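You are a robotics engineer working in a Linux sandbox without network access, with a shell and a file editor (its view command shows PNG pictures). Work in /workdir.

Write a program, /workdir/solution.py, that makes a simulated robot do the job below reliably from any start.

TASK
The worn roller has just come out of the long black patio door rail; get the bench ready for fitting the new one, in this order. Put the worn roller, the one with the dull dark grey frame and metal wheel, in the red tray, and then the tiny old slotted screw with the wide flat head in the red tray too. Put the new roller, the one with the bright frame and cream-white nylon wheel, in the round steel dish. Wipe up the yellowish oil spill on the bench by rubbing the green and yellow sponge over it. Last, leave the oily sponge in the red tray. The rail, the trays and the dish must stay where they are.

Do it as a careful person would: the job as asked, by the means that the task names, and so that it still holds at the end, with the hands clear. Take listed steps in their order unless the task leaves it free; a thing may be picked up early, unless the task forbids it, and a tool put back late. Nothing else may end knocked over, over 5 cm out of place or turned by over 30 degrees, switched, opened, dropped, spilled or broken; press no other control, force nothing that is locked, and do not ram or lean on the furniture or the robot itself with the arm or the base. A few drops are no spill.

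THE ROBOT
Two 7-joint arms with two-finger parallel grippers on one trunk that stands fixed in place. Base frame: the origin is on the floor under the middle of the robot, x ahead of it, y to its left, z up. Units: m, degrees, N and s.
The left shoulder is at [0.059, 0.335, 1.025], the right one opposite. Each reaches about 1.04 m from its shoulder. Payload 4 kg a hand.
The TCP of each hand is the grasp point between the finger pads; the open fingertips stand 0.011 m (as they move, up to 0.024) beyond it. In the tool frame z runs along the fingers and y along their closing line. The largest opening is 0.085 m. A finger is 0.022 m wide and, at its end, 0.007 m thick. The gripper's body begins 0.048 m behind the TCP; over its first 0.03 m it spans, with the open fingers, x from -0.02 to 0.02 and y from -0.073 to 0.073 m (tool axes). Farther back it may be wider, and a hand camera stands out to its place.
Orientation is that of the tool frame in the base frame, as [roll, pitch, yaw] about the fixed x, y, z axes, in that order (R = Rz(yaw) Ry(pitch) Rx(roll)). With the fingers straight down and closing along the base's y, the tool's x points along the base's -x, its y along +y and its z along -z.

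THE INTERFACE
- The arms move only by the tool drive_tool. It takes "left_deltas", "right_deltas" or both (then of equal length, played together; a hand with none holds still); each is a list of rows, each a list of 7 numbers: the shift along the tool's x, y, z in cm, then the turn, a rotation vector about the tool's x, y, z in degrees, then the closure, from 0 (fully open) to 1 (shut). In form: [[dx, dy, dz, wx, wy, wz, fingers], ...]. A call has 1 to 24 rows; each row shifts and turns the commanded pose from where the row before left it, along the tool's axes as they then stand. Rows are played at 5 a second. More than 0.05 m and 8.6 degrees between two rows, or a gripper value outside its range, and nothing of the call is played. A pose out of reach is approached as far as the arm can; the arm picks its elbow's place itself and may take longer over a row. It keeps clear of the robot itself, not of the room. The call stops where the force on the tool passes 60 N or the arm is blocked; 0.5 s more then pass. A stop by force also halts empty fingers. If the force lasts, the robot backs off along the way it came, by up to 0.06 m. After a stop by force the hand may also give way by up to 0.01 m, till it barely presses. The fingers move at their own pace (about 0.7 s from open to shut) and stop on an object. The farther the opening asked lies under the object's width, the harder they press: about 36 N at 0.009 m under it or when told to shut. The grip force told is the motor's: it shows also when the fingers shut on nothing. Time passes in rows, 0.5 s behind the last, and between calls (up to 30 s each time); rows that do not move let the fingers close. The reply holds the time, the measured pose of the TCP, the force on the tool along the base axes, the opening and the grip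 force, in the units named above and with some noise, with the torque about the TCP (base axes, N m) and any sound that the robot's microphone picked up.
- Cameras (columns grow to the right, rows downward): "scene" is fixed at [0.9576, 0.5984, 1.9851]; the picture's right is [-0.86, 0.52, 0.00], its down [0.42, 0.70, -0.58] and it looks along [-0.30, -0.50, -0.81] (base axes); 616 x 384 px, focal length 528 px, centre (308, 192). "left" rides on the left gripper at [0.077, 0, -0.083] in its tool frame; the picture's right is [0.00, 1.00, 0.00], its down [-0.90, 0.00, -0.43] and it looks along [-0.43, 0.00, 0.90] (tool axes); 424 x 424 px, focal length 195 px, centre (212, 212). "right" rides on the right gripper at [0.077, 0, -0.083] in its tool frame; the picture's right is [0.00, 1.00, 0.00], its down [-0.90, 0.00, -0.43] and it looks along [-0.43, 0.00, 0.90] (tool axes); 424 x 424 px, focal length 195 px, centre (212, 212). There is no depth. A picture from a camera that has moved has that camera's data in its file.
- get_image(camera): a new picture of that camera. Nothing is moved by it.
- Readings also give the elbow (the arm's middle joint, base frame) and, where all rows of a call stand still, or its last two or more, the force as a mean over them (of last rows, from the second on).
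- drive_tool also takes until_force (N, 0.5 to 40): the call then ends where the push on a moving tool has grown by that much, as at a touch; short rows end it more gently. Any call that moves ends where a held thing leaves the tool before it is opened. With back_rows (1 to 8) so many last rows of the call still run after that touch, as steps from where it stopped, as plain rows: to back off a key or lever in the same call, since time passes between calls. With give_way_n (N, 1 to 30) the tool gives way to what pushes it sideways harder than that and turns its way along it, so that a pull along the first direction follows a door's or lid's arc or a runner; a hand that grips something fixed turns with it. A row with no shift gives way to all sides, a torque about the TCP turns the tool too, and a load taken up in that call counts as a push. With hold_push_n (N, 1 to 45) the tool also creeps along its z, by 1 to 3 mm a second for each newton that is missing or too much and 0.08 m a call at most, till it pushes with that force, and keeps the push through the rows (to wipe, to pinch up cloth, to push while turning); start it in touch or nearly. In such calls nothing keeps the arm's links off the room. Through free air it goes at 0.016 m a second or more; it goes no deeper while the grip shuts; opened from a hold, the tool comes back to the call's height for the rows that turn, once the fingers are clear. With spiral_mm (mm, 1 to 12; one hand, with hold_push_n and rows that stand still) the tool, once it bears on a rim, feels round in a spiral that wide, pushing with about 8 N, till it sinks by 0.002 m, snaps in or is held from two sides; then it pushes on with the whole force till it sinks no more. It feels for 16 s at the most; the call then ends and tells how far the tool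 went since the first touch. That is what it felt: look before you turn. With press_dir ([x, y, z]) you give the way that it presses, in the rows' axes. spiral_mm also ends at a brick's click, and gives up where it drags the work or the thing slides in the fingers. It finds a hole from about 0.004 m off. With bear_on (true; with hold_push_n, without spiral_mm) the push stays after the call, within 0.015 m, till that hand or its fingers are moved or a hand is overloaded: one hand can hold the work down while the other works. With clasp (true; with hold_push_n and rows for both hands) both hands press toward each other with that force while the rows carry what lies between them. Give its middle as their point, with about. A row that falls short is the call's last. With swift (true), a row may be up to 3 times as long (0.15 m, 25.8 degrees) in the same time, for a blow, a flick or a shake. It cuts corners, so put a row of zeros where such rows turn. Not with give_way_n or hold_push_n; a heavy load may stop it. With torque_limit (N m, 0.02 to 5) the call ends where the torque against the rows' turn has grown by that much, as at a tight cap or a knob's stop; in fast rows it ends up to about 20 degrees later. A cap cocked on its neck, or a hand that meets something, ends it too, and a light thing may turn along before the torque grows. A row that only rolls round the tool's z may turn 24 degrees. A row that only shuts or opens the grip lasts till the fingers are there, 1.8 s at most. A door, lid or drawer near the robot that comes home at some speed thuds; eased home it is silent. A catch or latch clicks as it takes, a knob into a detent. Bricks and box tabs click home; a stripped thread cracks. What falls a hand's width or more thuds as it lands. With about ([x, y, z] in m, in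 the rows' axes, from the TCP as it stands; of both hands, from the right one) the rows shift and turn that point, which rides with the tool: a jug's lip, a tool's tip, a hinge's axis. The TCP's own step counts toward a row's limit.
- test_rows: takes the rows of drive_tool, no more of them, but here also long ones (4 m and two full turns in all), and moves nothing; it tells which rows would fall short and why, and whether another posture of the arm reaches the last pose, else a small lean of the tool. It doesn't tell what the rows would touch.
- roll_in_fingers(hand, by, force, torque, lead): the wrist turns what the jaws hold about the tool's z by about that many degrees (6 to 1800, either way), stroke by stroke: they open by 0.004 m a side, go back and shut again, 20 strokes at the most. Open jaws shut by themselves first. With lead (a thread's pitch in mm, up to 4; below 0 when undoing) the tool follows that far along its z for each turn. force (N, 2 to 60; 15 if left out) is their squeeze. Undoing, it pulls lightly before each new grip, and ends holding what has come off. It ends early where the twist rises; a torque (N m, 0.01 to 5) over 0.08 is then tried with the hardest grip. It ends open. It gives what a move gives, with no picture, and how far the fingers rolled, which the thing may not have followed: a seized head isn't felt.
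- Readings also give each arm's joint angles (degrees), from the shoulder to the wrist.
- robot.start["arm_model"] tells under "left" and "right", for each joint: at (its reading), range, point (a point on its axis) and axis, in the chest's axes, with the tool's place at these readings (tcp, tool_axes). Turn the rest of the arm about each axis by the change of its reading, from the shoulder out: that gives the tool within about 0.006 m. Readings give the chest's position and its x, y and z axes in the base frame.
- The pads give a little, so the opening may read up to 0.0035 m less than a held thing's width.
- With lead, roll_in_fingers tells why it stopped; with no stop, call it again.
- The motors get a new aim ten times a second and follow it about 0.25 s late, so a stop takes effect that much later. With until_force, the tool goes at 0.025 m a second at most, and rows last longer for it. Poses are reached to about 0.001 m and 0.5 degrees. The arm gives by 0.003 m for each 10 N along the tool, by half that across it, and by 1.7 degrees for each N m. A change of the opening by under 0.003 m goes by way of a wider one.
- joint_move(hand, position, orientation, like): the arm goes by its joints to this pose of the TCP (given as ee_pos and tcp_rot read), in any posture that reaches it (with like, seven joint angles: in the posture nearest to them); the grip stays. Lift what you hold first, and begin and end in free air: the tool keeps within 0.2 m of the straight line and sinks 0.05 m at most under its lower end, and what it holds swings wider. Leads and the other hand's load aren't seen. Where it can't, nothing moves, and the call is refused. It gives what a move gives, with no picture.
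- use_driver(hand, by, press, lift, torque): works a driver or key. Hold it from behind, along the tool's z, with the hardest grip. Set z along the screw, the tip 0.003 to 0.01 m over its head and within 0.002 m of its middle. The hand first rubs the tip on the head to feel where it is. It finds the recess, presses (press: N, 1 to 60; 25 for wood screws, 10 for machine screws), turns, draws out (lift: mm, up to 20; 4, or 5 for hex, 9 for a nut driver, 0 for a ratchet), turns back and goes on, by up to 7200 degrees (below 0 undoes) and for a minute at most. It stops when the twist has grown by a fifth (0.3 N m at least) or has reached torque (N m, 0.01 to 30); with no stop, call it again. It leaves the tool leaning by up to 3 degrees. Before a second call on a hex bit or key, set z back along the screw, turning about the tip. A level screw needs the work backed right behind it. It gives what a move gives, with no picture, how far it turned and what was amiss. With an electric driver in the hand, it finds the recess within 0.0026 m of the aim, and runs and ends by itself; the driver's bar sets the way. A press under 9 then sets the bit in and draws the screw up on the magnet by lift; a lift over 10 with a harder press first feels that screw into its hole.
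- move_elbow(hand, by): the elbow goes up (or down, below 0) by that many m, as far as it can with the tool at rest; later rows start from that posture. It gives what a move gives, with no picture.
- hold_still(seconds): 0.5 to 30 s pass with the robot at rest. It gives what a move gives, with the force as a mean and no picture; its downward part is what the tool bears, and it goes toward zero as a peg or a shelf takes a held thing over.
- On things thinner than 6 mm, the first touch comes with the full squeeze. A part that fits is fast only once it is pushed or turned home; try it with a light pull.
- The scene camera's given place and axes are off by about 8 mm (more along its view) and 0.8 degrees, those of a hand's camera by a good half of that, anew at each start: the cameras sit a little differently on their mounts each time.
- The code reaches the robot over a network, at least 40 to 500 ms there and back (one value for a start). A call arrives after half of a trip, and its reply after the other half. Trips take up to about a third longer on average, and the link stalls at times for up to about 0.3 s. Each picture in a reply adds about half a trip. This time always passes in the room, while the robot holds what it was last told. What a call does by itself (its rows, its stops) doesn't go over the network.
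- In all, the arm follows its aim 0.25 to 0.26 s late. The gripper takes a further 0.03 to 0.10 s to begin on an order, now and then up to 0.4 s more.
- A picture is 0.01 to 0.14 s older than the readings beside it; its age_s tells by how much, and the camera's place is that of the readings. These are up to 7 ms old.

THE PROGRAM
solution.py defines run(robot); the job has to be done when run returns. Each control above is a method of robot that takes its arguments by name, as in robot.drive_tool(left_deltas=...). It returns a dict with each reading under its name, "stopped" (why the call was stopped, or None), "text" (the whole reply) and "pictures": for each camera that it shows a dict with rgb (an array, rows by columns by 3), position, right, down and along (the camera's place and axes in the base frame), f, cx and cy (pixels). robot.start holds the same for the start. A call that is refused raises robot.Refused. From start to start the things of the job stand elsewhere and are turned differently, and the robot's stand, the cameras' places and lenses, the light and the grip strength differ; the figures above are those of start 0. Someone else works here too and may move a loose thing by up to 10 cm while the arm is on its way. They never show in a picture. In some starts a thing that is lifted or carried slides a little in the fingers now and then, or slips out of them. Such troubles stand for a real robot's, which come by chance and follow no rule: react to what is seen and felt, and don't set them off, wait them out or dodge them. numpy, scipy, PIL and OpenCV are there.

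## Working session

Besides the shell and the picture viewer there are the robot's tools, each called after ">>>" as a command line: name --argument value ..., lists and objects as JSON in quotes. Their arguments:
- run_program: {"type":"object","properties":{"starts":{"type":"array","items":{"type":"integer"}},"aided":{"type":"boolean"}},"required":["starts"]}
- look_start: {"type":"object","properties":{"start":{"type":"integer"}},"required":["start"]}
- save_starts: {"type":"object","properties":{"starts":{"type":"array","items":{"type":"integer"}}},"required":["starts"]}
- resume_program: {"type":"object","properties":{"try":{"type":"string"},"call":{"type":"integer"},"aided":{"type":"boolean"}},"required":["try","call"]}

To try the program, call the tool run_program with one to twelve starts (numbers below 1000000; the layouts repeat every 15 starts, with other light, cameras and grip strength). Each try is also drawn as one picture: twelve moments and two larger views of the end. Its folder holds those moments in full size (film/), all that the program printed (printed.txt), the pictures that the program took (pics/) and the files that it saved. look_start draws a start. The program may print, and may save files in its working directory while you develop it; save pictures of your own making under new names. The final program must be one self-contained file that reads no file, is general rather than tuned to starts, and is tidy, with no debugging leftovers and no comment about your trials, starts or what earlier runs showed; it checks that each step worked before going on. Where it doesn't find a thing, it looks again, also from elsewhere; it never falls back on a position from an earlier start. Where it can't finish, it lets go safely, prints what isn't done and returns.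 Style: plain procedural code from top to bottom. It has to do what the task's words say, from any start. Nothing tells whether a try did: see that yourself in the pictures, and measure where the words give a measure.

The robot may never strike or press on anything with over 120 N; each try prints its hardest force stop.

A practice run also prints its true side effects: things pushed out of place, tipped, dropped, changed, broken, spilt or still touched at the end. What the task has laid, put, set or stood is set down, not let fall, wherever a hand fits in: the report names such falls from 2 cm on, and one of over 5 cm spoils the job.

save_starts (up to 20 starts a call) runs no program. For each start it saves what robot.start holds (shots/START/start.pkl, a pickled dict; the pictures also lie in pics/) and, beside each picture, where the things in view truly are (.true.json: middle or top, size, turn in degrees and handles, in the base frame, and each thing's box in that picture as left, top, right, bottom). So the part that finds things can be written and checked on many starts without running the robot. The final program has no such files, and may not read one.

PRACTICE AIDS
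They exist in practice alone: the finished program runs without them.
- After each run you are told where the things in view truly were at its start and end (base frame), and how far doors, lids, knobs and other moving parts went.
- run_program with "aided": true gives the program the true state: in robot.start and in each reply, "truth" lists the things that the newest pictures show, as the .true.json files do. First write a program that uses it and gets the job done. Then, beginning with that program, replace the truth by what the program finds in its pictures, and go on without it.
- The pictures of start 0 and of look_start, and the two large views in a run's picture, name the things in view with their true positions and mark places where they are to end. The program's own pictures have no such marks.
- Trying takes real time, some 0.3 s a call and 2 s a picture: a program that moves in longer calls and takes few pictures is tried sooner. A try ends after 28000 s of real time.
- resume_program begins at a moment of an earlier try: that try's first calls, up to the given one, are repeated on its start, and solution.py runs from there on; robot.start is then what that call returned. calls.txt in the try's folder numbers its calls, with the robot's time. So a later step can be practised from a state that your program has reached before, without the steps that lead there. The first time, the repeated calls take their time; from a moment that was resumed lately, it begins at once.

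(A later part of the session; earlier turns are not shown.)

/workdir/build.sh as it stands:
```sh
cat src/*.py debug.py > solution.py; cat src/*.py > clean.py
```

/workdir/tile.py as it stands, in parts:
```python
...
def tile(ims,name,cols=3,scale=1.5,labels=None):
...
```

```bash
cd /workdir; sh build.sh; cp clean.py solution.py; awk 'length>120' solution.py; python - <<'E'
import ast,re
s=open('/workdir/solution.py').read(); t=ast.parse(s)
names=[n.name for n in t.body if isinstance(n,(ast.FunctionDef,ast.ClassDef))]
for n in t.body:
    if isinstance(n,ast.Assign): names+=[x.id for tg in n.targets for x in ast.walk(tg) if isinstance(x,ast.Name)]
    if isinstance(n,(ast.Import,ast.ImportFrom)): names+=[a.asname or a.name for a in n.names]
used={x.id for x in ast.walk(t) if isinstance(x,ast.Name) and isinstance(x.ctx,ast.Load)}
print('unused',[n for n in names if n not in used]); print(len(re.findall(r'\n\n\n\n',s)), s.count('truth'), s.count('open('), s.count('print('))
import random,glob
random.seed(7); done={int(r.split('start')[1]) for r in glob.glob('/workdir/runs/*_start*')}
for batch in (list(range(12)),[12,13,14,1,6,4,10,0,3,7,2,13],[5,8,9,11,14,1,6,12,4,10,7,1]):
    out=[15*random.randrange(100,66000)+k for k in batch]; assert not done&set(out); print(out)
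E
grep -n '#' solution.py | grep -v -- '-----' | cut -c1-170; md5sum solution.py
```

```text
unused ['run']
0 0 0 6
[638175, 298081, 777752, 96423, 143914, 186560, 720471, 115537, 423608, 75219, 170485, 854081]
[823662, 138853, 474674, 179836, 836136, 117709, 244900, 440400, 123123, 781402, 98987, 436168]
[93080, 263333, 570894, 825566, 285119, 233086, 608001, 356832, 204109, 370870, 733657, 193051]
18:TOOL_LENGTH = 0.3095                    # from the wrist to the TCP
20:LONGEST_SPAN = 0.725                    # from the shoulder to the wrist
23:USUAL_BENCH_HEIGHT = 0.86               # a first guess; the bench is then felt
26:HEAVIEST = 2.8                          # N; nothing that is to be picked up weighs as much
27:HOVER = 0.05                            # the last look at a thing is from this far before the grip
28:# Where the left camera goes for the look round (the right one mirrors it): ahead, aside, turn, pitch.
31:# How far past the rail's middle the screwdriver's tip goes under it, stroke by stroke.
118:# How red and how yellow the frame and the wheel are beside the bench.
125:RAIL_GAP = 0.024                        # the rail lies on boards this thick
126:RAIL_OVERHANG = 0.109                   # and stands out this far over the first one
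129:SCRAP_HEIGHT = 0.012                    # allowed for what lies in the red tray already
130:LIP = 0.006                             # height of the bench's front edge
131:FLOOR = 0.004                           # thickness of the tray's and the dish's floor
133:# lines: the edges seen from above, at height "top"; tone: the colour that shows them; cell: the
134:# fineness of the search; span: the turn after which the thing looks the same; least: a passing score
146:# The pads close along the thing's y on the point "at", "height" over its foot, and reach "depth" under that point.
147:# They are told to close to "squeeze", hold nothing under "least", and let go by opening to "release".
148:# To slide the thing they press on the point "handle", "spread" apart.
316:    return np.maximum(ramp(np.hypot(red, blue), 0.1, 0.2), ramp(-level, 0.75, 1.05))       # not bench
497:        guess = np.r_[(end - 0.04 * along) * 1000, bearing(along) * 5]          # the worn roller hides the very end
505:    rail["at"] = placed(rail, [-0.002, 0])[0]                                   # the sawn end is bright
1004:    # The small things go to the end of the tray that holds scrap already; the other end is kept for the sponge.
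1043:        if (held["name"], target) == ("sponge", "red tray"):        # it is soft, and may lie over the roller's edge
1339:    if not place and name != "screw":               # views do not agree on a thing that lies askew
dc93dadc22ad36a182bdeb568f8e7aea  solution.py
```

>>> run_program --starts '[638175,298081,777752,96423,143914,186560,720471,115537,423608,75219,170485,854081]' --aided false

```text
start 638175: the program ran to its end; ended at 379 s after 148 calls; force stops 0; side effects: none; picture: runs/045_start638175/film.png
truly, at the start (base frame, m): worn door roller middle [0.518, 0.133, 0.918], turned -70.0 degrees; red scrap tray middle [0.73, 0.22, 0.875], turned -90.0 degrees; old slotted screw middle [0.737, -0.081, 0.868], turned -77.0 degrees; new nylon roller middle [0.809, -0.09, 0.867], turned 63.0 degrees; parts dish middle [0.526, -0.133, 0.882], turned 87.0 degrees; sponge middle [0.77, 0.07, 0.876]; worn wheel at the rail's vice end middle [0.502, 0.149, 0.918], turned to 0.0 degrees (shut 0.0, open 360.0); deck board offcut middle [0.538, 0.284, 0.872], turned -90.0 degrees; driver chuck middle [0.503, -0.379, 0.885], turned to -0.0 degrees (shut 0.0, open 360.0); torque collar middle [0.501, -0.406, 0.885], turned to 80.0 degrees (shut 0.0, open 240.0); direction switch middle [0.469, -0.456, 0.885], slid to 0.014 (shut 0.0, open 0.014); driver trigger middle [0.539, -0.444, 0.885], slid to -0.0 (shut 0.0, open 0.008); patio door rail middle [0.529, 0.52, 0.898], turned -90.0 degrees; cordless driver middle [0.549, -0.47, 0.885], turned 86.0 degrees
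truly, at the end (base frame, m): worn door roller middle [0.719, 0.2, 0.871], turned 0.0 degrees; red scrap tray middle [0.731, 0.22, 0.875], turned -90.0 degrees; old slotted screw middle [0.766, 0.201, 0.872], turned -47.0 degrees; new nylon roller middle [0.532, -0.126, 0.871], turned -1.0 degrees; parts dish middle [0.526, -0.133, 0.882], turned 87.0 degrees; sponge middle [0.733, 0.248, 0.88]; direction switch middle [0.469, -0.456, 0.885], slid to 0.014 (shut 0.0, open 0.014); torque collar middle [0.501, -0.406, 0.885], turned to 80.0 degrees (shut 0.0, open 240.0); patio door rail middle [0.529, 0.52, 0.898], turned -90.0 degrees; driver chuck middle [0.503, -0.379, 0.885], turned to -0.0 degrees (shut 0.0, open 360.0); cordless driver middle [0.549, -0.47, 0.885], turned 86.0 degrees; driver trigger middle [0.539, -0.444, 0.885], slid to -0.0 (shut 0.0, open 0.008); deck board offcut middle [0.538, 0.284, 0.872], turned -90.0 degrees
truly, parts that move: worn wheel at the rail's vice end turns from 0 (shut) to 360 (open) degrees: 0 at the start, 0 to 4.7 on the way, 4.7 at the end; driver chuck turns from 0 (shut) to 360 (open) degrees: -0 at the start, -0 to -0 on the way, -0 at the end; torque collar turns from 0 (shut) to 240 (open) degrees: 80 at the start, 80 to 80 on the way, 80 at the end; direction switch slides from 0 (shut) to 14 (open) mm: 14 at the start, 14 to 14 on the way, 14 at the end; driver trigger slides from 0 (shut) to 8 (open) mm: -0 at the start, -0 to -0 on the way, -0 at the end; nylon roller wheel turns from 0 (shut) to 360 (open) degrees: -0 at the start, -0 to 2 on the way, 1.7 at the end; orange front battery latch turns from 0 (shut) to 7 (open) degrees: -0 at the start, -0 to -0 on the way, -0 at the end; pliers handle turns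 from 0 (shut) to 26 (open) degrees: 11 at the start, 11 to 11 on the way, 11 at the end
The job is done.

start 298081: the program ran to its end; ended at 347 s after 156 calls; force stops 0; side effects: none; picture: runs/045_start298081/film.png
truly, at the start (base frame, m): worn door roller middle [0.307, 0.495, 0.918], turned -25.0 degrees; red scrap tray middle [0.396, 0.707, 0.875], turned -45.0 degrees; old slotted screw middle [0.319, 0.665, 0.868], turned -155.0 degrees; new nylon roller middle [0.768, 0.679, 0.867], turned -18.0 degrees; parts dish middle [0.532, 0.271, 0.882], turned -179.0 degrees; sponge middle [0.53, 0.63, 0.876]; worn wheel at the rail's vice end middle [0.285, 0.496, 0.918], turned to 0.0 degrees (shut 0.0, open 360.0); old hollow rivet middle [0.459, 0.7, 0.866], turned -45.0 degrees; driver chuck middle [0.659, 0.124, 0.885], turned to -0.0 degrees (shut 0.0, open 360.0); deck board offcut middle [0.215, 0.617, 0.872], turned -45.0 degrees; torque collar middle [0.677, 0.103, 0.885], turned to 80.0 degrees (shut 0.0, open 240.0); direction switch middle [0.69, 0.045, 0.885], slid to 0.014 (shut 0.0, open 0.014); blue parts tray middle [0.622, 0.7, 0.868], turned 45.0 degrees; driver trigger middle [0.73, 0.103, 0.885], slid to -0.0 (shut 0.0, open 0.008); cordless driver middle [0.755, 0.092, 0.885], turned 131.0 degrees; flat screwdriver middle [0.739, 0.464, 0.873], turned -142.0 degrees
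truly, at the end (base frame, m): worn door roller middle [0.421, 0.685, 0.871], turned 15.0 degrees; red scrap tray middle [0.396, 0.707, 0.875], turned -45.0 degrees; old slotted screw middle [0.438, 0.722, 0.872], turned -154.0 degrees; new nylon roller middle [0.541, 0.279, 0.871], turned -2.0 degrees; parts dish middle [0.532, 0.271, 0.882], turned -179.0 degrees; sponge middle [0.378, 0.726, 0.88]; deck board offcut middle [0.215, 0.617, 0.872], turned -45.0 degrees; worn wheel at the rail's vice end middle [0.403, 0.67, 0.871], turned to 1.9 degrees (shut 0.0, open 360.0); nylon roller wheel middle [0.52, 0.27, 0.871], turned to 5.6 degrees (shut 0.0, open 360.0); old hollow rivet middle [0.459, 0.701, 0.866], turned -45.0 degrees; new hollow rivet middle [0.592, 0.689, 0.866], turned -127.0 degrees
truly, parts that move: worn wheel at the rail's vice end turns from 0 (shut) to 360 (open) degrees: 0 at the start, 0 to 2 on the way, 1.9 at the end; driver chuck turns from 0 (shut) to 360 (open) degrees: -0 at the start, -0 to -0 on the way, -0 at the end; torque collar turns from 0 (shut) to 240 (open) degrees: 80 at the start, 80 to 80 on the way, 80 at the end; direction switch slides from 0 (shut) to 14 (open) mm: 14 at the start, 14 to 14 on the way, 14 at the end; driver trigger slides from 0 (shut) to 8 (open) mm: -0 at the start, -0 to -0 on the way, -0 at the end; orange front battery latch turns from 0 (shut) to 7 (open) degrees: -0 at the start, -0 to -0 on the way, -0 at the end; pliers handle turns from 0 (shut) to 26 (open) degrees: 11 at the start, 11 to 11 on the way, 11 at the end; nylon roller wheel turns from 0 (shut) to 360 (open) degrees: -0 at the start, -0 to 5.6 on the way, 5.6 at the end
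The job is done.

start 777752: the program ran to its end; ended at 355 s after 143 calls; force stops 0; side effects: none; picture: runs/045_start777752/film.png
truly, at the start (base frame, m): worn door roller middle [0.518, 0.083, 0.918], turned -70.0 degrees; red scrap tray middle [0.73, 0.17, 0.875], turned -90.0 degrees; old slotted screw middle [0.643, 0.135, 0.868], turned -140.0 degrees; new nylon roller middle [0.732, -0.133, 0.867], turned -56.0 degrees; parts dish middle [0.51, -0.243, 0.882], turned -167.0 degrees; sponge middle [0.847, -0.142, 0.876]; worn wheel at the rail's vice end middle [0.502, 0.099, 0.918], turned to 0.0 degrees (shut 0.0, open 360.0); deck board offcut middle [0.538, 0.234, 0.872], turned -90.0 degrees; patio door rail middle [0.529, 0.47, 0.898], turned -90.0 degrees; old hollow rivet middle [0.77, 0.12, 0.866], turned -90.0 degrees; driver chuck middle [0.503, -0.429, 0.885], turned to -0.0 degrees (shut 0.0, open 360.0); torque collar middle [0.501, -0.456, 0.885], turned to 80.0 degrees (shut 0.0, open 240.0); nylon roller wheel middle [0.713, -0.121, 0.867], turned to -0.0 degrees (shut 0.0, open 360.0)
truly, at the end (base frame, m): worn door roller middle [0.73, 0.128, 0.871], turned -46.0 degrees; red scrap tray middle [0.73, 0.17, 0.875], turned -90.0 degrees; old slotted screw middle [0.768, 0.15, 0.872], turned -124.0 degrees; new nylon roller middle [0.514, -0.237, 0.871], turned 15.0 degrees; parts dish middle [0.51, -0.243, 0.882], turned -167.0 degrees; sponge middle [0.73, 0.191, 0.88]; direction switch middle [0.469, -0.506, 0.885], slid to 0.014 (shut 0.0, open 0.014); torque collar middle [0.501, -0.456, 0.885], turned to 80.0 degrees (shut 0.0, open 240.0); driver chuck middle [0.503, -0.429, 0.885],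 turned to -0.0 degrees (shut 0.0, open 360.0); patio door rail middle [0.529, 0.47, 0.898], turned -90.0 degrees; cordless driver middle [0.549, -0.52, 0.885], turned 86.0 degrees; driver trigger middle [0.539, -0.494, 0.885], slid to -0.0 (shut 0.0, open 0.008); nylon roller wheel middle [0.496, -0.252, 0.871], turned to 1.6 degrees (shut 0.0, open 360.0); orange front battery latch middle [0.643, -0.498, 0.885], turned to -0.0 degrees (shut 0.0, open 7.0); orange-latched battery middle [0.633, -0.526, 0.885], turned 86.0 degrees; deck board offcut middle [0.538, 0.234, 0.872], turned -90.0 degrees
truly, parts that move: worn wheel at the rail's vice end turns from 0 (shut) to 360 (open) degrees: 0 at the start, 0 to 3.3 on the way, 3.3 at the end; driver chuck turns from 0 (shut) to 360 (open) degrees: -0 at the start, -0 to -0 on the way, -0 at the end; torque collar turns from 0 (shut) to 240 (open) degrees: 80 at the start, 80 to 80 on the way, 80 at the end; nylon roller wheel turns from 0 (shut) to 360 (open) degrees: -0 at the start, -0 to 1.6 on the way, 1.6 at the end; direction switch slides from 0 (shut) to 14 (open) mm: 14 at the start, 14 to 14 on the way, 14 at the end; driver trigger slides from 0 (shut) to 8 (open) mm: -0 at the start, -0 to -0 on the way, -0 at the end; orange front battery latch turns from 0 (shut) to 7 (open) degrees: -0 at the start, -0 to -0 on the way, -0 at the end; pliers handle turns from 0 (shut) to 26 (open) degrees: 11 at the start, 11 to 11 on the way, 11 at the end
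The job is done.

start 96423: the program ran to its end; ended at 342 s after 152 calls; force stops 0; side effects: none; picture: runs/045_start96423/film.png
truly, at the start (base frame, m): worn door roller middle [0.518, 0.083, 0.918], turned -70.0 degrees; red scrap tray middle [0.73, 0.17, 0.875], turned -90.0 degrees; old slotted screw middle [0.562, 0.016, 0.868], turned 0.0 degrees; new nylon roller middle [0.592, -0.17, 0.867], turned -60.0 degrees; parts dish middle [0.58, -0.338, 0.882], turned -19.0 degrees; sponge middle [0.77, 0.02, 0.876]; worn wheel at the rail's vice end middle [0.502, 0.099, 0.918], turned to 0.0 degrees (shut 0.0, open 360.0); deck board offcut middle [0.538, 0.234, 0.872], turned -90.0 degrees; nylon roller wheel middle [0.574, -0.157, 0.867], turned to -0.0 degrees (shut 0.0, open 360.0); patio door rail middle [0.529, 0.47, 0.898], turned -90.0 degrees; driver chuck middle [0.503, -0.429, 0.885], turned to -0.0 degrees (shut 0.0, open 360.0)
truly, at the end (base frame, m): worn door roller middle [0.718, 0.146, 0.871], turned 0.0 degrees; red scrap tray middle [0.73, 0.17, 0.875], turned -90.0 degrees; old slotted screw middle [0.767, 0.152, 0.872], turned 45.0 degrees; new nylon roller middle [0.582, -0.329, 0.871], turned 29.0 degrees; parts dish middle [0.58, -0.338, 0.882], turned -19.0 degrees; sponge middle [0.731, 0.194, 0.88]; direction switch middle [0.469, -0.506, 0.885], slid to 0.014 (shut 0.0, open 0.014); torque collar middle [0.501, -0.456, 0.885], turned to 80.0 degrees (shut 0.0, open 240.0); patio door rail middle [0.529, 0.47, 0.898], turned -90.0 degrees; driver chuck middle [0.503, -0.429, 0.885], turned to -0.0 degrees (shut 0.0, open 360.0); cordless driver middle [0.549, -0.52, 0.885], turned 86.0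 degrees; driver trigger middle [0.539, -0.494, 0.885], slid to -0.0 (shut 0.0, open 0.008); nylon roller wheel middle [0.569, -0.348, 0.871], turned to -0.1 degrees (shut 0.0, open 360.0); orange front battery latch middle [0.643, -0.498, 0.885], turned to -0.0 degrees (shut 0.0, open 7.0); orange-latched battery middle [0.633, -0.526, 0.885], turned 86.0 degrees; deck board offcut middle [0.538, 0.234, 0.872], turned -90.0 degrees
truly, parts that move: worn wheel at the rail's vice end turns from 0 (shut) to 360 (open) degrees: 0 at the start, 0 to 2.1 on the way, 2.1 at the end; nylon roller wheel turns from 0 (shut) to 360 (open) degrees: -0 at the start, -0.9 to -0 on the way, -0.1 at the end; driver chuck turns from 0 (shut) to 360 (open) degrees: -0 at the start, -0 to -0 on the way, -0 at the end; direction switch slides from 0 (shut) to 14 (open) mm: 14 at the start, 14 to 14 on the way, 14 at the end; torque collar turns from 0 (shut) to 240 (open) degrees: 80 at the start, 80 to 80 on the way, 80 at the end; driver trigger slides from 0 (shut) to 8 (open) mm: -0 at the start, -0 to -0 on the way, -0 at the end; orange front battery latch turns from 0 (shut) to 7 (open) degrees: -0 at the start, -0 to -0 on the way, -0 at the end; pliers handle turns from 0 (shut) to 26 (open) degrees: 11 at the start, 11 to 11 on the way, 11 at the end
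The job is done.

start 143914: the program ran to its end; ended at 449 s after 174 calls; force stops 0; side effects: none; picture: runs/045_start143914/film.png
truly, at the start (base frame, m): worn door roller middle [0.468, 0.083, 0.918], turned -70.0 degrees; red scrap tray middle [0.68, 0.17, 0.875], turned -90.0 degrees; old slotted screw middle [0.452, -0.176, 0.868], turned -177.0 degrees; new nylon roller middle [0.927, -0.079, 0.867], turned 150.0 degrees; parts dish middle [0.495, -0.289, 0.882], turned 102.0 degrees; sponge middle [0.726, -0.108, 0.876]; worn wheel at the rail's vice end middle [0.452, 0.099, 0.918], turned to 0.0 degrees (shut 0.0, open 360.0); driver chuck middle [0.453, -0.429, 0.885], turned to -0.0 degrees (shut 0.0, open 360.0); torque collar middle [0.451, -0.456, 0.885], turned to 80.0 degrees (shut 0.0, open 240.0); direction switch middle [0.419, -0.506, 0.885], slid to 0.014 (shut 0.0, open 0.014); driver trigger middle [0.489, -0.494, 0.885], slid to -0.0 (shut 0.0, open 0.008); deck board offcut middle [0.488, 0.234, 0.872], turned -90.0 degrees; cordless driver middle [0.499, -0.52, 0.885], turned 86.0 degrees; orange front battery latch middle [0.593, -0.498, 0.885], turned to -0.0 degrees (shut 0.0, open 7.0); orange-latched battery middle [0.583, -0.526, 0.885], turned 86.0 degrees
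truly, at the end (base frame, m): worn door roller middle [0.668, 0.144, 0.871], turned 1.0 degrees; red scrap tray middle [0.68, 0.17, 0.875], turned -90.0 degrees; old slotted screw middle [0.715, 0.149, 0.872], turned -41.0 degrees; new nylon roller middle [0.487, -0.297, 0.871], turned 179.0 degrees; parts dish middle [0.495, -0.289, 0.882], turned 102.0 degrees; sponge middle [0.681, 0.192, 0.88]; patio door rail middle [0.479, 0.47, 0.898], turned -90.0 degrees; direction switch middle [0.419, -0.506, 0.885], slid to 0.014 (shut 0.0, open 0.014); torque collar middle [0.451, -0.456, 0.885], turned to 80.0 degrees (shut 0.0, open 240.0); driver chuck middle [0.453, -0.429, 0.885], turned to -0.0 degrees (shut 0.0, open 360.0); cordless driver middle [0.499, -0.52, 0.885], turned 86.0 degrees; driver trigger middle [0.489, -0.494, 0.885], slid to -0.0 (shut 0.0, open 0.008); orange front battery latch middle [0.593, -0.498, 0.885], turned to -0.0 degrees (shut 0.0, open 7.0); nylon roller wheel middle [0.508, -0.288, 0.871], turned to -15.7 degrees (shut 0.0, open 360.0); orange-latched battery middle [0.583, -0.526, 0.885], turned 86.0 degrees; deck board offcut middle [0.488, 0.234, 0.872], turned -90.0 degrees
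truly, parts that move: worn wheel at the rail's vice end turns from 0 (shut) to 360 (open) degrees: 0 at the start, 0 to 1.2 on the way, 1.2 at the end; driver chuck turns from 0 (shut) to 360 (open) degrees: -0 at the start, -0 to -0 on the way, -0 at the end; torque collar turns from 0 (shut) to 240 (open) degrees: 80 at the start, 80 to 80 on the way, 80 at the end; direction switch slides from 0 (shut) to 14 (open) mm: 14 at the start, 14 to 14 on the way, 14 at the end; driver trigger slides from 0 (shut) to 8 (open) mm: -0 at the start, -0 to -0 on the way, -0 at the end; orange front battery latch turns from 0 (shut) to 7 (open) degrees: -0 at the start, -0 to -0 on the way, -0 at the end; nylon roller wheel turns from 0 (shut) to 360 (open) degrees: -0 at the start, -15.7 to 1.8 on the way, -15.7 at the end; pliers handle turns from 0 (shut) to 26 (open) degrees: 11 at the start, 11 to 11 on the way, 11 at the end
The job is done.

start 186560: the program ran to its end; ended at 350 s after 150 calls; force stops 0; side effects: none; picture: runs/045_start186560/film.png
truly, at the start (base frame, m): worn door roller middle [0.518, 0.083, 0.918], turned -70.0 degrees; red scrap tray middle [0.73, 0.17, 0.875], turned -90.0 degrees; old slotted screw middle [0.511, -0.137, 0.868], turned 152.0 degrees; new nylon roller middle [0.874, -0.165, 0.867], turned -8.0 degrees; parts dish middle [0.585, -0.323, 0.882], turned -93.0 degrees; sponge middle [0.623, -0.157, 0.876]; worn wheel at the rail's vice end middle [0.502, 0.099, 0.918], turned to 0.0 degrees (shut 0.0, open 360.0); driver chuck middle [0.503, -0.429, 0.885], turned to -0.0 degrees (shut 0.0, open 360.0); deck board offcut middle [0.538, 0.234, 0.872], turned -90.0 degrees; torque collar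 middle [0.501, -0.456, 0.885], turned to 80.0 degrees (shut 0.0, open 240.0); direction switch middle [0.469, -0.506, 0.885], slid to 0.014 (shut 0.0, open 0.014); driver trigger middle [0.539, -0.494, 0.885], slid to -0.0 (shut 0.0, open 0.008); cordless driver middle [0.549, -0.52, 0.885], turned 86.0 degrees; orange front battery latch middle [0.643, -0.498, 0.885], turned to -0.0 degrees (shut 0.0, open 7.0)
truly, at the end (base frame, m): worn door roller middle [0.718, 0.147, 0.871], turned 0.0 degrees; red scrap tray middle [0.73, 0.17, 0.875], turned -90.0 degrees; old slotted screw middle [0.769, 0.152, 0.872], turned -178.0 degrees; new nylon roller middle [0.593, -0.311, 0.871], turned 29.0 degrees; parts dish middle [0.585, -0.323, 0.882], turned -93.0 degrees; sponge middle [0.73, 0.197, 0.88]; direction switch middle [0.469, -0.506, 0.885], slid to 0.014 (shut 0.0, open 0.014); patio door rail middle [0.529, 0.47, 0.898], turned -90.0 degrees; torque collar middle [0.501, -0.456, 0.885], turned to 80.0 degrees (shut 0.0, open 240.0); driver chuck middle [0.503, -0.429, 0.885], turned to -0.0 degrees (shut 0.0, open 360.0); cordless driver middle [0.549, -0.52, 0.885], turned 86.0 degrees; driver trigger middle [0.539, -0.494, 0.885], slid to -0.0 (shut 0.0, open 0.008); nylon roller wheel middle [0.579, -0.329, 0.871], turned to 3.5 degrees (shut 0.0, open 360.0); orange front battery latch middle [0.643, -0.498, 0.885], turned to -0.0 degrees (shut 0.0, open 7.0); orange-latched battery middle [0.633, -0.526, 0.885], turned 86.0 degrees; deck board offcut middle [0.538, 0.234, 0.872], turned -90.0 degrees
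truly, parts that move: worn wheel at the rail's vice end turns from 0 (shut) to 360 (open) degrees: 0 at the start, 0 to 1.7 on the way, 1.7 at the end; driver chuck turns from 0 (shut) to 360 (open) degrees: -0 at the start, -0 to -0 on the way, -0 at the end; torque collar turns from 0 (shut) to 240 (open) degrees: 80 at the start, 80 to 80 on the way, 80 at the end; direction switch slides from 0 (shut) to 14 (open) mm: 14 at the start, 14 to 14 on the way, 14 at the end; driver trigger slides from 0 (shut) to 8 (open) mm: -0 at the start, -0 to -0 on the way, -0 at the end; orange front battery latch turns from 0 (shut) to 7 (open) degrees: -0 at the start, -0 to -0 on the way, -0 at the end; nylon roller wheel turns from 0 (shut) to 360 (open) degrees: -0 at the start, -0 to 3.5 on the way, 3.5 at the end; pliers handle turns from 0 (shut) to 26 (open) degrees: 11 at the start, 11 to 11 on the way, 11 at the end
The job is done.

start 720471: the program ran to its end; ended at 560 s after 243 calls; force stops 0; side effects: none; picture: runs/045_start720471/film.png
truly, at the start (base frame, m): worn door roller middle [0.468, 0.133, 0.918], turned -70.0 degrees; red scrap tray middle [0.68, 0.22, 0.875], turned -90.0 degrees; new nylon roller middle [0.739, -0.071, 0.867], turned -140.0 degrees; parts dish middle [0.488, -0.228, 0.882], turned -139.0 degrees; sponge middle [0.84, 0.222, 0.876]; worn wheel at the rail's vice end middle [0.452, 0.149, 0.918], turned to 0.0 degrees (shut 0.0, open 360.0); deck board offcut middle [0.488, 0.284, 0.872], turned -90.0 degrees; patio door rail middle [0.479, 0.52, 0.898], turned -90.0 degrees; driver chuck middle [0.453, -0.378, 0.885], turned to -0.0 degrees (shut 0.0, open 360.0); torque collar middle [0.452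, -0.406, 0.885], turned to 80.0 degrees (shut 0.0, open 240.0); direction switch middle [0.419, -0.456, 0.885], slid to 0.014 (shut 0.0, open 0.014); driver trigger middle [0.489, -0.444, 0.885], slid to -0.0 (shut 0.0, open 0.008)
truly, at the end (base frame, m): worn door roller middle [0.681, 0.177, 0.871], turned -45.0 degrees; red scrap tray middle [0.68, 0.22, 0.875], turned -90.0 degrees; old slotted screw middle [0.702, 0.198, 0.868], turned -78.0 degrees; new nylon roller middle [0.483, -0.235, 0.871], turned 180.0 degrees; parts dish middle [0.488, -0.228, 0.882], turned -139.0 degrees; sponge middle [0.684, 0.243, 0.88]; direction switch middle [0.419, -0.456, 0.885], slid to 0.014 (shut 0.0, open 0.014); torque collar middle [0.452, -0.406, 0.885], turned to 80.0 degrees (shut 0.0, open 240.0); patio door rail middle [0.479, 0.52, 0.898], turned -90.0 degrees; cordless driver middle [0.499, -0.47, 0.885], turned 86.0 degrees; driver chuck middle [0.453, -0.378, 0.885], turned to -0.0 degrees (shut 0.0, open 360.0); driver trigger middle [0.489, -0.444, 0.885], slid to -0.0 (shut 0.0, open 0.008); deck board offcut middle [0.488, 0.284, 0.872], turned -90.0 degrees; orange-latched battery middle [0.583, -0.476, 0.885], turned 86.0 degrees; orange front battery latch middle [0.593, -0.448, 0.885], turned to -0.0 degrees (shut 0.0, open 7.0); nylon roller wheel middle [0.503, -0.225, 0.871], turned to 2.4 degrees (shut 0.0, open 360.0)
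truly, parts that move: worn wheel at the rail's vice end turns from 0 (shut) to 360 (open) degrees: 0 at the start, 0 to 0.9 on the way, 0.9 at the end; driver chuck turns from 0 (shut) to 360 (open) degrees: -0 at the start, -0 to -0 on the way, -0 at the end; torque collar turns from 0 (shut) to 240 (open) degrees: 80 at the start, 80 to 80 on the way, 80 at the end; direction switch slides from 0 (shut) to 14 (open) mm: 14 at the start, 14 to 14 on the way, 14 at the end; driver trigger slides from 0 (shut) to 8 (open) mm: -0 at the start, -0 to -0 on the way, -0 at the end; orange front battery latch turns from 0 (shut) to 7 (open) degrees: -0 at the start, -0 to -0 on the way, -0 at the end; nylon roller wheel turns from 0 (shut) to 360 (open) degrees: -0 at the start, -0 to 2.8 on the way, 2.4 at the end; pliers handle turns from 0 (shut) to 26 (open) degrees: 11 at the start, 11 to 11 on the way, 11 at the end
The job is done.

start 115537: the program ran to its end; ended at 388 s after 159 calls; force stops 0; side effects: none; picture: runs/045_start115537/film.png
truly, at the start (base frame, m): worn door roller middle [0.518, 0.083, 0.918], turned -70.0 degrees; red scrap tray middle [0.73, 0.17, 0.875], turned -90.0 degrees; old slotted screw middle [0.545, 0.039, 0.868], turned 61.0 degrees; new nylon roller middle [0.82, -0.082, 0.867], turned 26.0 degrees; parts dish middle [0.572, -0.268, 0.882], turned -66.0 degrees; sponge middle [0.909, 0.195, 0.876]; worn wheel at the rail's vice end middle [0.502, 0.099, 0.918], turned to 0.0 degrees (shut 0.0, open 360.0); deck board offcut middle [0.538, 0.234, 0.872], turned -90.0 degrees; driver chuck middle [0.503, -0.428, 0.885], turned to -0.0 degrees (shut 0.0, open 360.0); torque collar middle [0.502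, -0.456, 0.885], turned to 80.0 degrees (shut 0.0, open 240.0); patio door rail middle [0.529, 0.47, 0.898], turned -90.0 degrees; direction switch middle [0.469, -0.506, 0.885], slid to 0.014 (shut 0.0, open 0.014); driver trigger middle [0.539, -0.494, 0.885], slid to -0.0 (shut 0.0, open 0.008); cordless driver middle [0.549, -0.52, 0.885], turned 86.0 degrees
truly, at the end (base frame, m): worn door roller middle [0.731, 0.127, 0.871], turned -45.0 degrees; red scrap tray middle [0.73, 0.17, 0.875], turned -90.0 degrees; old slotted screw middle [0.752, 0.154, 0.872], turned 3.0 degrees; new nylon roller middle [0.582, -0.263, 0.871], turned -1.0 degrees; parts dish middle [0.572, -0.268, 0.882], turned -66.0 degrees; sponge middle [0.728, 0.194, 0.88]; direction switch middle [0.469, -0.506, 0.885], slid to 0.014 (shut 0.0, open 0.014); patio door rail middle [0.529, 0.47, 0.898], turned -90.0 degrees; torque collar middle [0.502, -0.456, 0.885], turned to 80.0 degrees (shut 0.0, open 240.0); driver chuck middle [0.503, -0.428, 0.885], turned to -0.0 degrees (shut 0.0, open 360.0); cordless driver middle [0.549, -0.52, 0.885], turned 86.0 degrees; driver trigger middle [0.539, -0.494, 0.885], slid to -0.0 (shut 0.0, open 0.008); orange front battery latch middle [0.643, -0.498, 0.885], turned to -0.0 degrees (shut 0.0, open 7.0); nylon roller wheel middle [0.561, -0.272, 0.871], turned to 2.7 degrees (shut 0.0, open 360.0); orange-latched battery middle [0.633, -0.526, 0.885], turned 86.0 degrees; deck board offcut middle [0.538, 0.234, 0.872], turned -90.0 degrees
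truly, parts that move: worn wheel at the rail's vice end turns from 0 (shut) to 360 (open) degrees: 0 at the start, 0 to 1.9 on the way, 1.8 at the end; driver chuck turns from 0 (shut) to 360 (open) degrees: -0 at the start, -0 to -0 on the way, -0 at the end; torque collar turns from 0 (shut) to 240 (open) degrees: 80 at the start, 80 to 80 on the way, 80 at the end; direction switch slides from 0 (shut) to 14 (open) mm: 14 at the start, 14 to 14 on the way, 14 at the end; driver trigger slides from 0 (shut) to 8 (open) mm: -0 at the start, -0 to -0 on the way, -0 at the end; orange front battery latch turns from 0 (shut) to 7 (open) degrees: -0 at the start, -0 to -0 on the way, -0 at the end; nylon roller wheel turns from 0 (shut) to 360 (open) degrees: -0 at the start, -0 to 2.8 on the way, 2.7 at the end; pliers handle turns from 0 (shut) to 26 (open) degrees: 11 at the start, 11 to 11 on the way, 11 at the end
The job is done.

start 423608: the program ran to its end; ended at 363 s after 148 calls; force stops 0; side effects: none; picture: runs/045_start423608/film.png
truly, at the start (base frame, m): worn door roller middle [0.518, 0.183, 0.918], turned -70.0 degrees; red scrap tray middle [0.73, 0.27, 0.875], turned -90.0 degrees; old slotted screw middle [0.492, -0.033, 0.868], turned -114.0 degrees; new nylon roller middle [0.803, -0.297, 0.867], turned 128.0 degrees; parts dish middle [0.552, -0.183, 0.882], turned 133.0 degrees; sponge middle [0.77, 0.12, 0.876]; worn wheel at the rail's vice end middle [0.502, 0.199, 0.918], turned to 0.0 degrees (shut 0.0, open 360.0); driver chuck middle [0.503, -0.329, 0.885], turned to -0.0 degrees (shut 0.0, open 360.0); torque collar middle [0.501, -0.356, 0.885], turned to 80.0 degrees (shut 0.0, open 240.0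); direction switch middle [0.469, -0.406, 0.885], slid to 0.014 (shut 0.0, open 0.014); driver trigger middle [0.539, -0.394, 0.885], slid to -0.0 (shut 0.0, open 0.008); cordless driver middle [0.549, -0.42, 0.885], turned 86.0 degrees; orange front battery latch middle [0.643, -0.398, 0.885], turned to -0.0 degrees (shut 0.0, open 7.0); deck board offcut middle [0.538, 0.334, 0.872], turned -90.0 degrees; orange-latched battery middle [0.633, -0.426, 0.885], turned 86.0 degrees
truly, at the end (base frame, m): worn door roller middle [0.718, 0.248, 0.871], turned 0.0 degrees; red scrap tray middle [0.73, 0.272, 0.875], turned -90.0 degrees; old slotted screw middle [0.765, 0.254, 0.872], turned -98.0 degrees; new nylon roller middle [0.547, -0.19, 0.871], turned -164.0 degrees; parts dish middle [0.552, -0.183, 0.882], turned 133.0 degrees; sponge middle [0.731, 0.297, 0.88]; direction switch middle [0.469, -0.406, 0.885], slid to 0.014 (shut 0.0, open 0.014); cordless driver middle [0.549, -0.42, 0.885], turned 86.0 degrees; torque collar middle [0.501, -0.356, 0.885], turned to 80.0 degrees (shut 0.0, open 240.0); patio door rail middle [0.529, 0.57, 0.898], turned -90.0 degrees; driver trigger middle [0.539, -0.394, 0.885], slid to -0.0 (shut 0.0, open 0.008); driver chuck middle [0.503, -0.329, 0.885], turned to -0.0 degrees (shut 0.0, open 360.0); deck board offcut middle [0.538, 0.334, 0.872], turned -90.0 degrees; orange-latched battery middle [0.633, -0.426, 0.885], turned 86.0 degrees; orange front battery latch middle [0.643, -0.398, 0.885], turned to -0.0 degrees (shut 0.0, open 7.0)
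truly, parts that move: worn wheel at the rail's vice end turns from 0 (shut) to 360 (open) degrees: 0 at the start, 0 to 1 on the way, 1 at the end; driver chuck turns from 0 (shut) to 360 (open) degrees: -0 at the start, -0 to -0 on the way, -0 at the end; torque collar turns from 0 (shut) to 240 (open) degrees: 80 at the start, 80 to 80 on the way, 80 at the end; direction switch slides from 0 (shut) to 14 (open) mm: 14 at the start, 14 to 14 on the way, 14 at the end; driver trigger slides from 0 (shut) to 8 (open) mm: -0 at the start, -0 to -0 on the way, -0 at the end; orange front battery latch turns from 0 (shut) to 7 (open) degrees: -0 at the start, -0 to -0 on the way, -0 at the end; nylon roller wheel turns from 0 (shut) to 360 (open) degrees: -0 at the start, -2.6 to -0 on the way, -2.2 at the end; pliers handle turns from 0 (shut) to 26 (open) degrees: 11 at the start, 11 to 11 on the way, 11 at the end
The job is done.

start 75219: the program ran to its end; ended at 364 s after 147 calls; force stops 0; side effects: none; picture: runs/045_start75219/film.png
truly, at the start (base frame, m): worn door roller middle [0.518, 0.133, 0.918], turned -70.0 degrees; red scrap tray middle [0.73, 0.22, 0.875], turned -90.0 degrees; old slotted screw middle [0.484, 0.103, 0.868], turned -33.0 degrees; new nylon roller middle [0.746, -0.341, 0.867], turned 75.0 degrees; parts dish middle [0.575, -0.204, 0.882], turned 33.0 degrees; sponge middle [0.881, -0.054, 0.876]; worn wheel at the rail's vice end middle [0.502, 0.149, 0.918], turned to 0.0 degrees (shut 0.0, open 360.0); deck board offcut middle [0.538, 0.284, 0.872], turned -90.0 degrees; driver chuck middle [0.503, -0.378, 0.885], turned to -0.0 degrees (shut 0.0, open 360.0); torque collar middle [0.502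, -0.406, 0.885], turned to 80.0 degrees (shut 0.0, open 240.0); patio door rail middle [0.529, 0.52, 0.898], turned -90.0 degrees; direction switch middle [0.469, -0.456, 0.885], slid to 0.014 (shut 0.0, open 0.014)
truly, at the end (base frame, m): worn door roller middle [0.717, 0.198, 0.871], turned 0.0 degrees; red scrap tray middle [0.73, 0.22, 0.875], turned -90.0 degrees; old slotted screw middle [0.763, 0.202, 0.872], turned -33.0 degrees; new nylon roller middle [0.579, -0.197, 0.871], turned 14.0 degrees; parts dish middle [0.575, -0.204, 0.882], turned 33.0 degrees; sponge middle [0.732, 0.246, 0.88]; direction switch middle [0.469, -0.456, 0.885], slid to 0.014 (shut 0.0, open 0.014); patio door rail middle [0.529, 0.52, 0.898], turned -90.0 degrees; torque collar middle [0.502, -0.406, 0.885], turned to 80.0 degrees (shut 0.0, open 240.0); driver chuck middle [0.503, -0.378, 0.885], turned to -0.0 degrees (shut 0.0, open 360.0); cordless driver middle [0.549, -0.47, 0.885], turned 86.0 degrees; driver trigger middle [0.539, -0.444, 0.885], slid to -0.0 (shut 0.0, open 0.008); deck board offcut middle [0.538, 0.284, 0.872], turned -90.0 degrees; orange-latched battery middle [0.633, -0.476, 0.885], turned 86.0 degrees; orange rear battery latch middle [0.639, -0.504, 0.885], turned to -0.0 degrees (shut 0.0, open 7.0); nylon roller wheel middle [0.561, -0.212, 0.871], turned to 1.4 degrees (shut 0.0, open 360.0)
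truly, parts that move: worn wheel at the rail's vice end turns from 0 (shut) to 360 (open) degrees: 0 at the start, 0 to 0.9 on the way, 0.9 at the end; driver chuck turns from 0 (shut) to 360 (open) degrees: -0 at the start, -0 to -0 on the way, -0 at the end; torque collar turns from 0 (shut) to 240 (open) degrees: 80 at the start, 80 to 80 on the way, 80 at the end; direction switch slides from 0 (shut) to 14 (open) mm: 14 at the start, 14 to 14 on the way, 14 at the end; driver trigger slides from 0 (shut) to 8 (open) mm: -0 at the start, -0 to -0 on the way, -0 at the end; orange rear battery latch turns from 0 (shut) to 7 (open) degrees: -0 at the start, -0 to -0 on the way, -0 at the end; nylon roller wheel turns from 0 (shut) to 360 (open) degrees: -0 at the start, -0 to 1.4 on the way, 1.4 at the end; orange front battery latch turns from 0 (shut) to 7 (open) degrees: -0 at the start, -0 to -0 on the way, -0 at the end
The job is done.

start 170485: the program ran to its end; ended at 391 s after 149 calls; force stops 0; side effects: none; picture: runs/045_start170485/film.png
truly, at the start (base frame, m): worn door roller middle [0.568, 0.083, 0.918], turned -70.0 degrees; red scrap tray middle [0.78, 0.17, 0.875], turned -90.0 degrees; new nylon roller middle [0.822, -0.103, 0.867], turned -160.0 degrees; parts dish middle [0.584, -0.263, 0.882], turned -164.0 degrees; sponge middle [0.932, -0.079, 0.876]; worn wheel at the rail's vice end middle [0.552, 0.099, 0.918], turned to 0.0 degrees (shut 0.0, open 360.0); driver chuck middle [0.553, -0.428, 0.885], turned to -0.0 degrees (shut 0.0, open 360.0); torque collar middle [0.552, -0.456, 0.885], turned to 80.0 degrees (shut 0.0, open 240.0); deck board offcut middle [0.588, 0.234, 0.872], turned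 -90.0 degrees; direction switch middle [0.519, -0.506, 0.885], slid to 0.014 (shut 0.0, open 0.014); driver trigger middle [0.589, -0.494, 0.885], slid to -0.0 (shut 0.0, open 0.008); cordless driver middle [0.599, -0.52, 0.885], turned 86.0 degrees
truly, at the end (base frame, m): worn door roller middle [0.78, 0.131, 0.871], turned -31.0 degrees; red scrap tray middle [0.78, 0.17, 0.875], turned -90.0 degrees; old slotted screw middle [0.815, 0.151, 0.872], turned -41.0 degrees; new nylon roller middle [0.581, -0.271, 0.871], turned -165.0 degrees; parts dish middle [0.584, -0.263, 0.882], turned -164.0 degrees; sponge middle [0.777, 0.196, 0.88]; direction switch middle [0.519, -0.506, 0.885], slid to 0.014 (shut 0.0, open 0.014); torque collar middle [0.552, -0.456, 0.885], turned to 80.0 degrees (shut 0.0, open 240.0); driver chuck middle [0.553, -0.428, 0.885], turned to -0.0 degrees (shut 0.0, open 360.0); patio door rail middle [0.579, 0.47, 0.898], turned -90.0 degrees; cordless driver middle [0.599, -0.52, 0.885], turned 86.0 degrees; nylon roller wheel middle [0.598, -0.256, 0.871], turned to -1.0 degrees (shut 0.0, open 360.0); deck board offcut middle [0.588, 0.234, 0.872], turned -90.0 degrees
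truly, parts that move: worn wheel at the rail's vice end turns from 0 (shut) to 360 (open) degrees: 0 at the start, 0 to 3.2 on the way, 3.2 at the end; driver chuck turns from 0 (shut) to 360 (open) degrees: -0 at the start, -0 to -0 on the way, -0 at the end; torque collar turns from 0 (shut) to 240 (open) degrees: 80 at the start, 80 to 80 on the way, 80 at the end; direction switch slides from 0 (shut) to 14 (open) mm: 14 at the start, 14 to 14 on the way, 14 at the end; driver trigger slides from 0 (shut) to 8 (open) mm: -0 at the start, -0 to -0 on the way, -0 at the end; nylon roller wheel turns from 0 (shut) to 360 (open) degrees: -0 at the start, -1.4 to -0 on the way, -1 at the end; orange front battery latch turns from 0 (shut) to 7 (open) degrees: -0 at the start, -0 to -0 on the way, -0 at the end; pliers handle turns from 0 (shut) to 26 (open) degrees: 11 at the start, 11 to 11 on the way, 11 at the end
The job is done.

start 854081: the program ran to its end; ended at 397 s after 147 calls; force stops 0; side effects: none; picture: runs/045_start854081/film.png
truly, at the start (base frame, m): worn door roller middle [0.468, 0.083, 0.918], turned -70.0 degrees; red scrap tray middle [0.68, 0.17, 0.875], turned -90.0 degrees; new nylon roller middle [0.792, -0.32, 0.867], turned -15.0 degrees; parts dish middle [0.458, -0.217, 0.882], turned -169.0 degrees; sponge middle [0.739, -0.121, 0.876]; worn wheel at the rail's vice end middle [0.452, 0.099, 0.918], turned to 0.0 degrees (shut 0.0, open 360.0); deck board offcut middle [0.488, 0.234, 0.872], turned -90.0 degrees; driver chuck middle [0.453, -0.429, 0.885], turned to -0.0 degrees (shut 0.0, open 360.0); torque collar middle [0.451, -0.456, 0.885], turned to 80.0 degrees (shut 0.0, open 240.0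)
truly, at the end (base frame, m): worn door roller middle [0.669, 0.148, 0.871], turned 0.0 degrees; red scrap tray middle [0.68, 0.17, 0.875], turned -90.0 degrees; old slotted screw middle [0.717, 0.154, 0.872], turned -154.0 degrees; new nylon roller middle [0.463, -0.21, 0.871], turned -1.0 degrees; parts dish middle [0.458, -0.217, 0.882], turned -169.0 degrees; sponge middle [0.681, 0.197, 0.88]; direction switch middle [0.419, -0.506, 0.885], slid to 0.014 (shut 0.0, open 0.014); patio door rail middle [0.479, 0.47, 0.898], turned -90.0 degrees; torque collar middle [0.451, -0.456, 0.885], turned to 80.0 degrees (shut 0.0, open 240.0); driver chuck middle [0.453, -0.429, 0.885], turned to -0.0 degrees (shut 0.0, open 360.0); cordless driver middle [0.499, -0.52, 0.885], turned 86.0 degrees; driver trigger middle [0.489, -0.494, 0.885], slid to -0.0 (shut 0.0, open 0.008); orange front battery latch middle [0.593, -0.498, 0.885], turned to -0.0 degrees (shut 0.0, open 7.0); orange-latched battery middle [0.583, -0.526, 0.885], turned 86.0 degrees; nylon roller wheel middle [0.442, -0.219, 0.871], turned to 0.7 degrees (shut 0.0, open 360.0); deck board offcut middle [0.488, 0.234, 0.872], turned -90.0 degrees
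truly, parts that move: worn wheel at the rail's vice end turns from 0 (shut) to 360 (open) degrees: 0 at the start, 0 to 3.1 on the way, 3.1 at the end; driver chuck turns from 0 (shut) to 360 (open) degrees: -0 at the start, -0 to -0 on the way, -0 at the end; torque collar turns from 0 (shut) to 240 (open) degrees: 80 at the start, 80 to 80 on the way, 80 at the end; direction switch slides from 0 (shut) to 14 (open) mm: 14 at the start, 14 to 14 on the way, 14 at the end; driver trigger slides from 0 (shut) to 8 (open) mm: -0 at the start, -0 to -0 on the way, -0 at the end; orange front battery latch turns from 0 (shut) to 7 (open) degrees: -0 at the start, -0 to -0 on the way, -0 at the end; nylon roller wheel turns from 0 (shut) to 360 (open) degrees: -0 at the start, -0.2 to 0.7 on the way, 0.7 at the end; pliers handle turns from 0 (shut) to 26 (open) degrees: 11 at the start, 11 to 11 on the way, 11 at the end
The job is done.
```

```bash
cd /workdir; md5sum solution.py clean.py; wc -l solution.py; ls -d runs/045_*; ls runs/045_start638175 runs/045_start638175/film; ls runs/045_start638175/pics | tail -12; cat tile.py
```

```text
dc93dadc22ad36a182bdeb568f8e7aea  solution.py
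dc93dadc22ad36a182bdeb568f8e7aea  clean.py
1725 solution.py
runs/045_start115537
runs/045_start143914
runs/045_start170485
runs/045_start186560
runs/045_start298081
runs/045_start423608
runs/045_start638175
runs/045_start720471
runs/045_start75219
runs/045_start777752
runs/045_start854081
runs/045_start96423
runs/045_start638175:
calls.txt
film
film.png
pics
printed.txt
solution.py

runs/045_start638175/film:
00_0s.png
01_14s.png
02_27s.png
03_46s.png
04_128s.png
05_155s.png
06_176s.png
07_214s.png
08_255s.png
09_302s.png
10_338s.png
11_379s.png
165_left.json
165_left.png
168_left.json
168_left.png
170_left.json
170_left.png
171_left.json
171_left.png
173_left.json
173_left.png
174_left.json
174_left.png
import cv2,numpy as np
def tile(ims,name,cols=3,scale=1.5,labels=None):
    out=[]
    H=max(i.shape[0] for i in ims);W=max(i.shape[1] for i in ims)
    for k,im in enumerate(ims):
        if im.ndim==2: im=np.dstack([im]*3)
        c=np.zeros((H,W,3),np.uint8); c[:im.shape[0],:im.shape[1]]=np.clip(im,0,255).astype(np.uint8)[:,:,::-1]
        c=cv2.resize(c,None,fx=scale,fy=scale,interpolation=cv2.INTER_CUBIC if scale>=1 else cv2.INTER_AREA)
        cv2.putText(c,str(labels[k] if labels else k),(5,18),0,.6,(0,0,255),2); out.append(c)
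    while len(out)%cols: out.append(out[0]*0)
    cv2.imwrite('/workdir/v/'+name+'.png',np.vstack([np.hstack(out[i:i+cols]) for i in range(0,len(out),cols)]))
```

```bash
cd /workdir; cat > endm.py <<'E'
import sys,glob,cv2,numpy as np
from tile import tile
ds=sorted(glob.glob('runs/%s_start*'%sys.argv[1]))
for part in range(0,len(ds),4):
    ims=[];lab=[]
    for d in ds[part:part+4]:
        f=sorted(glob.glob(d+'/film/*.png'))
        for g in (f[0],f[-1]):
            ims.append(cv2.imread(g)[:,:,::-1]);lab.append(d.split('start')[1]+' '+g.split('/')[-1])
    print(ims[0].shape)
    tile(ims,'e%d'%(part//4),2,1.2 if ims[0].shape[1]<700 else 0.8,lab)
E
python3 endm.py 045; for d in runs/045_*; do echo $d; cat $d/printed.txt | head -5; done
```

```text
(400, 640, 3)
(400, 640, 3)
(400, 640, 3)
runs/045_start115537
The job is done.
runs/045_start143914
The job is done.
runs/045_start170485
The job is done.
runs/045_start186560
The job is done.
runs/045_start298081
The job is done.
runs/045_start423608
The job is done.
runs/045_start638175
The job is done.
runs/045_start720471
The job is done.
runs/045_start75219
The job is done.
runs/045_start777752
The job is done.
runs/045_start854081
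The job is done.
runs/045_start96423
The job is done.
```

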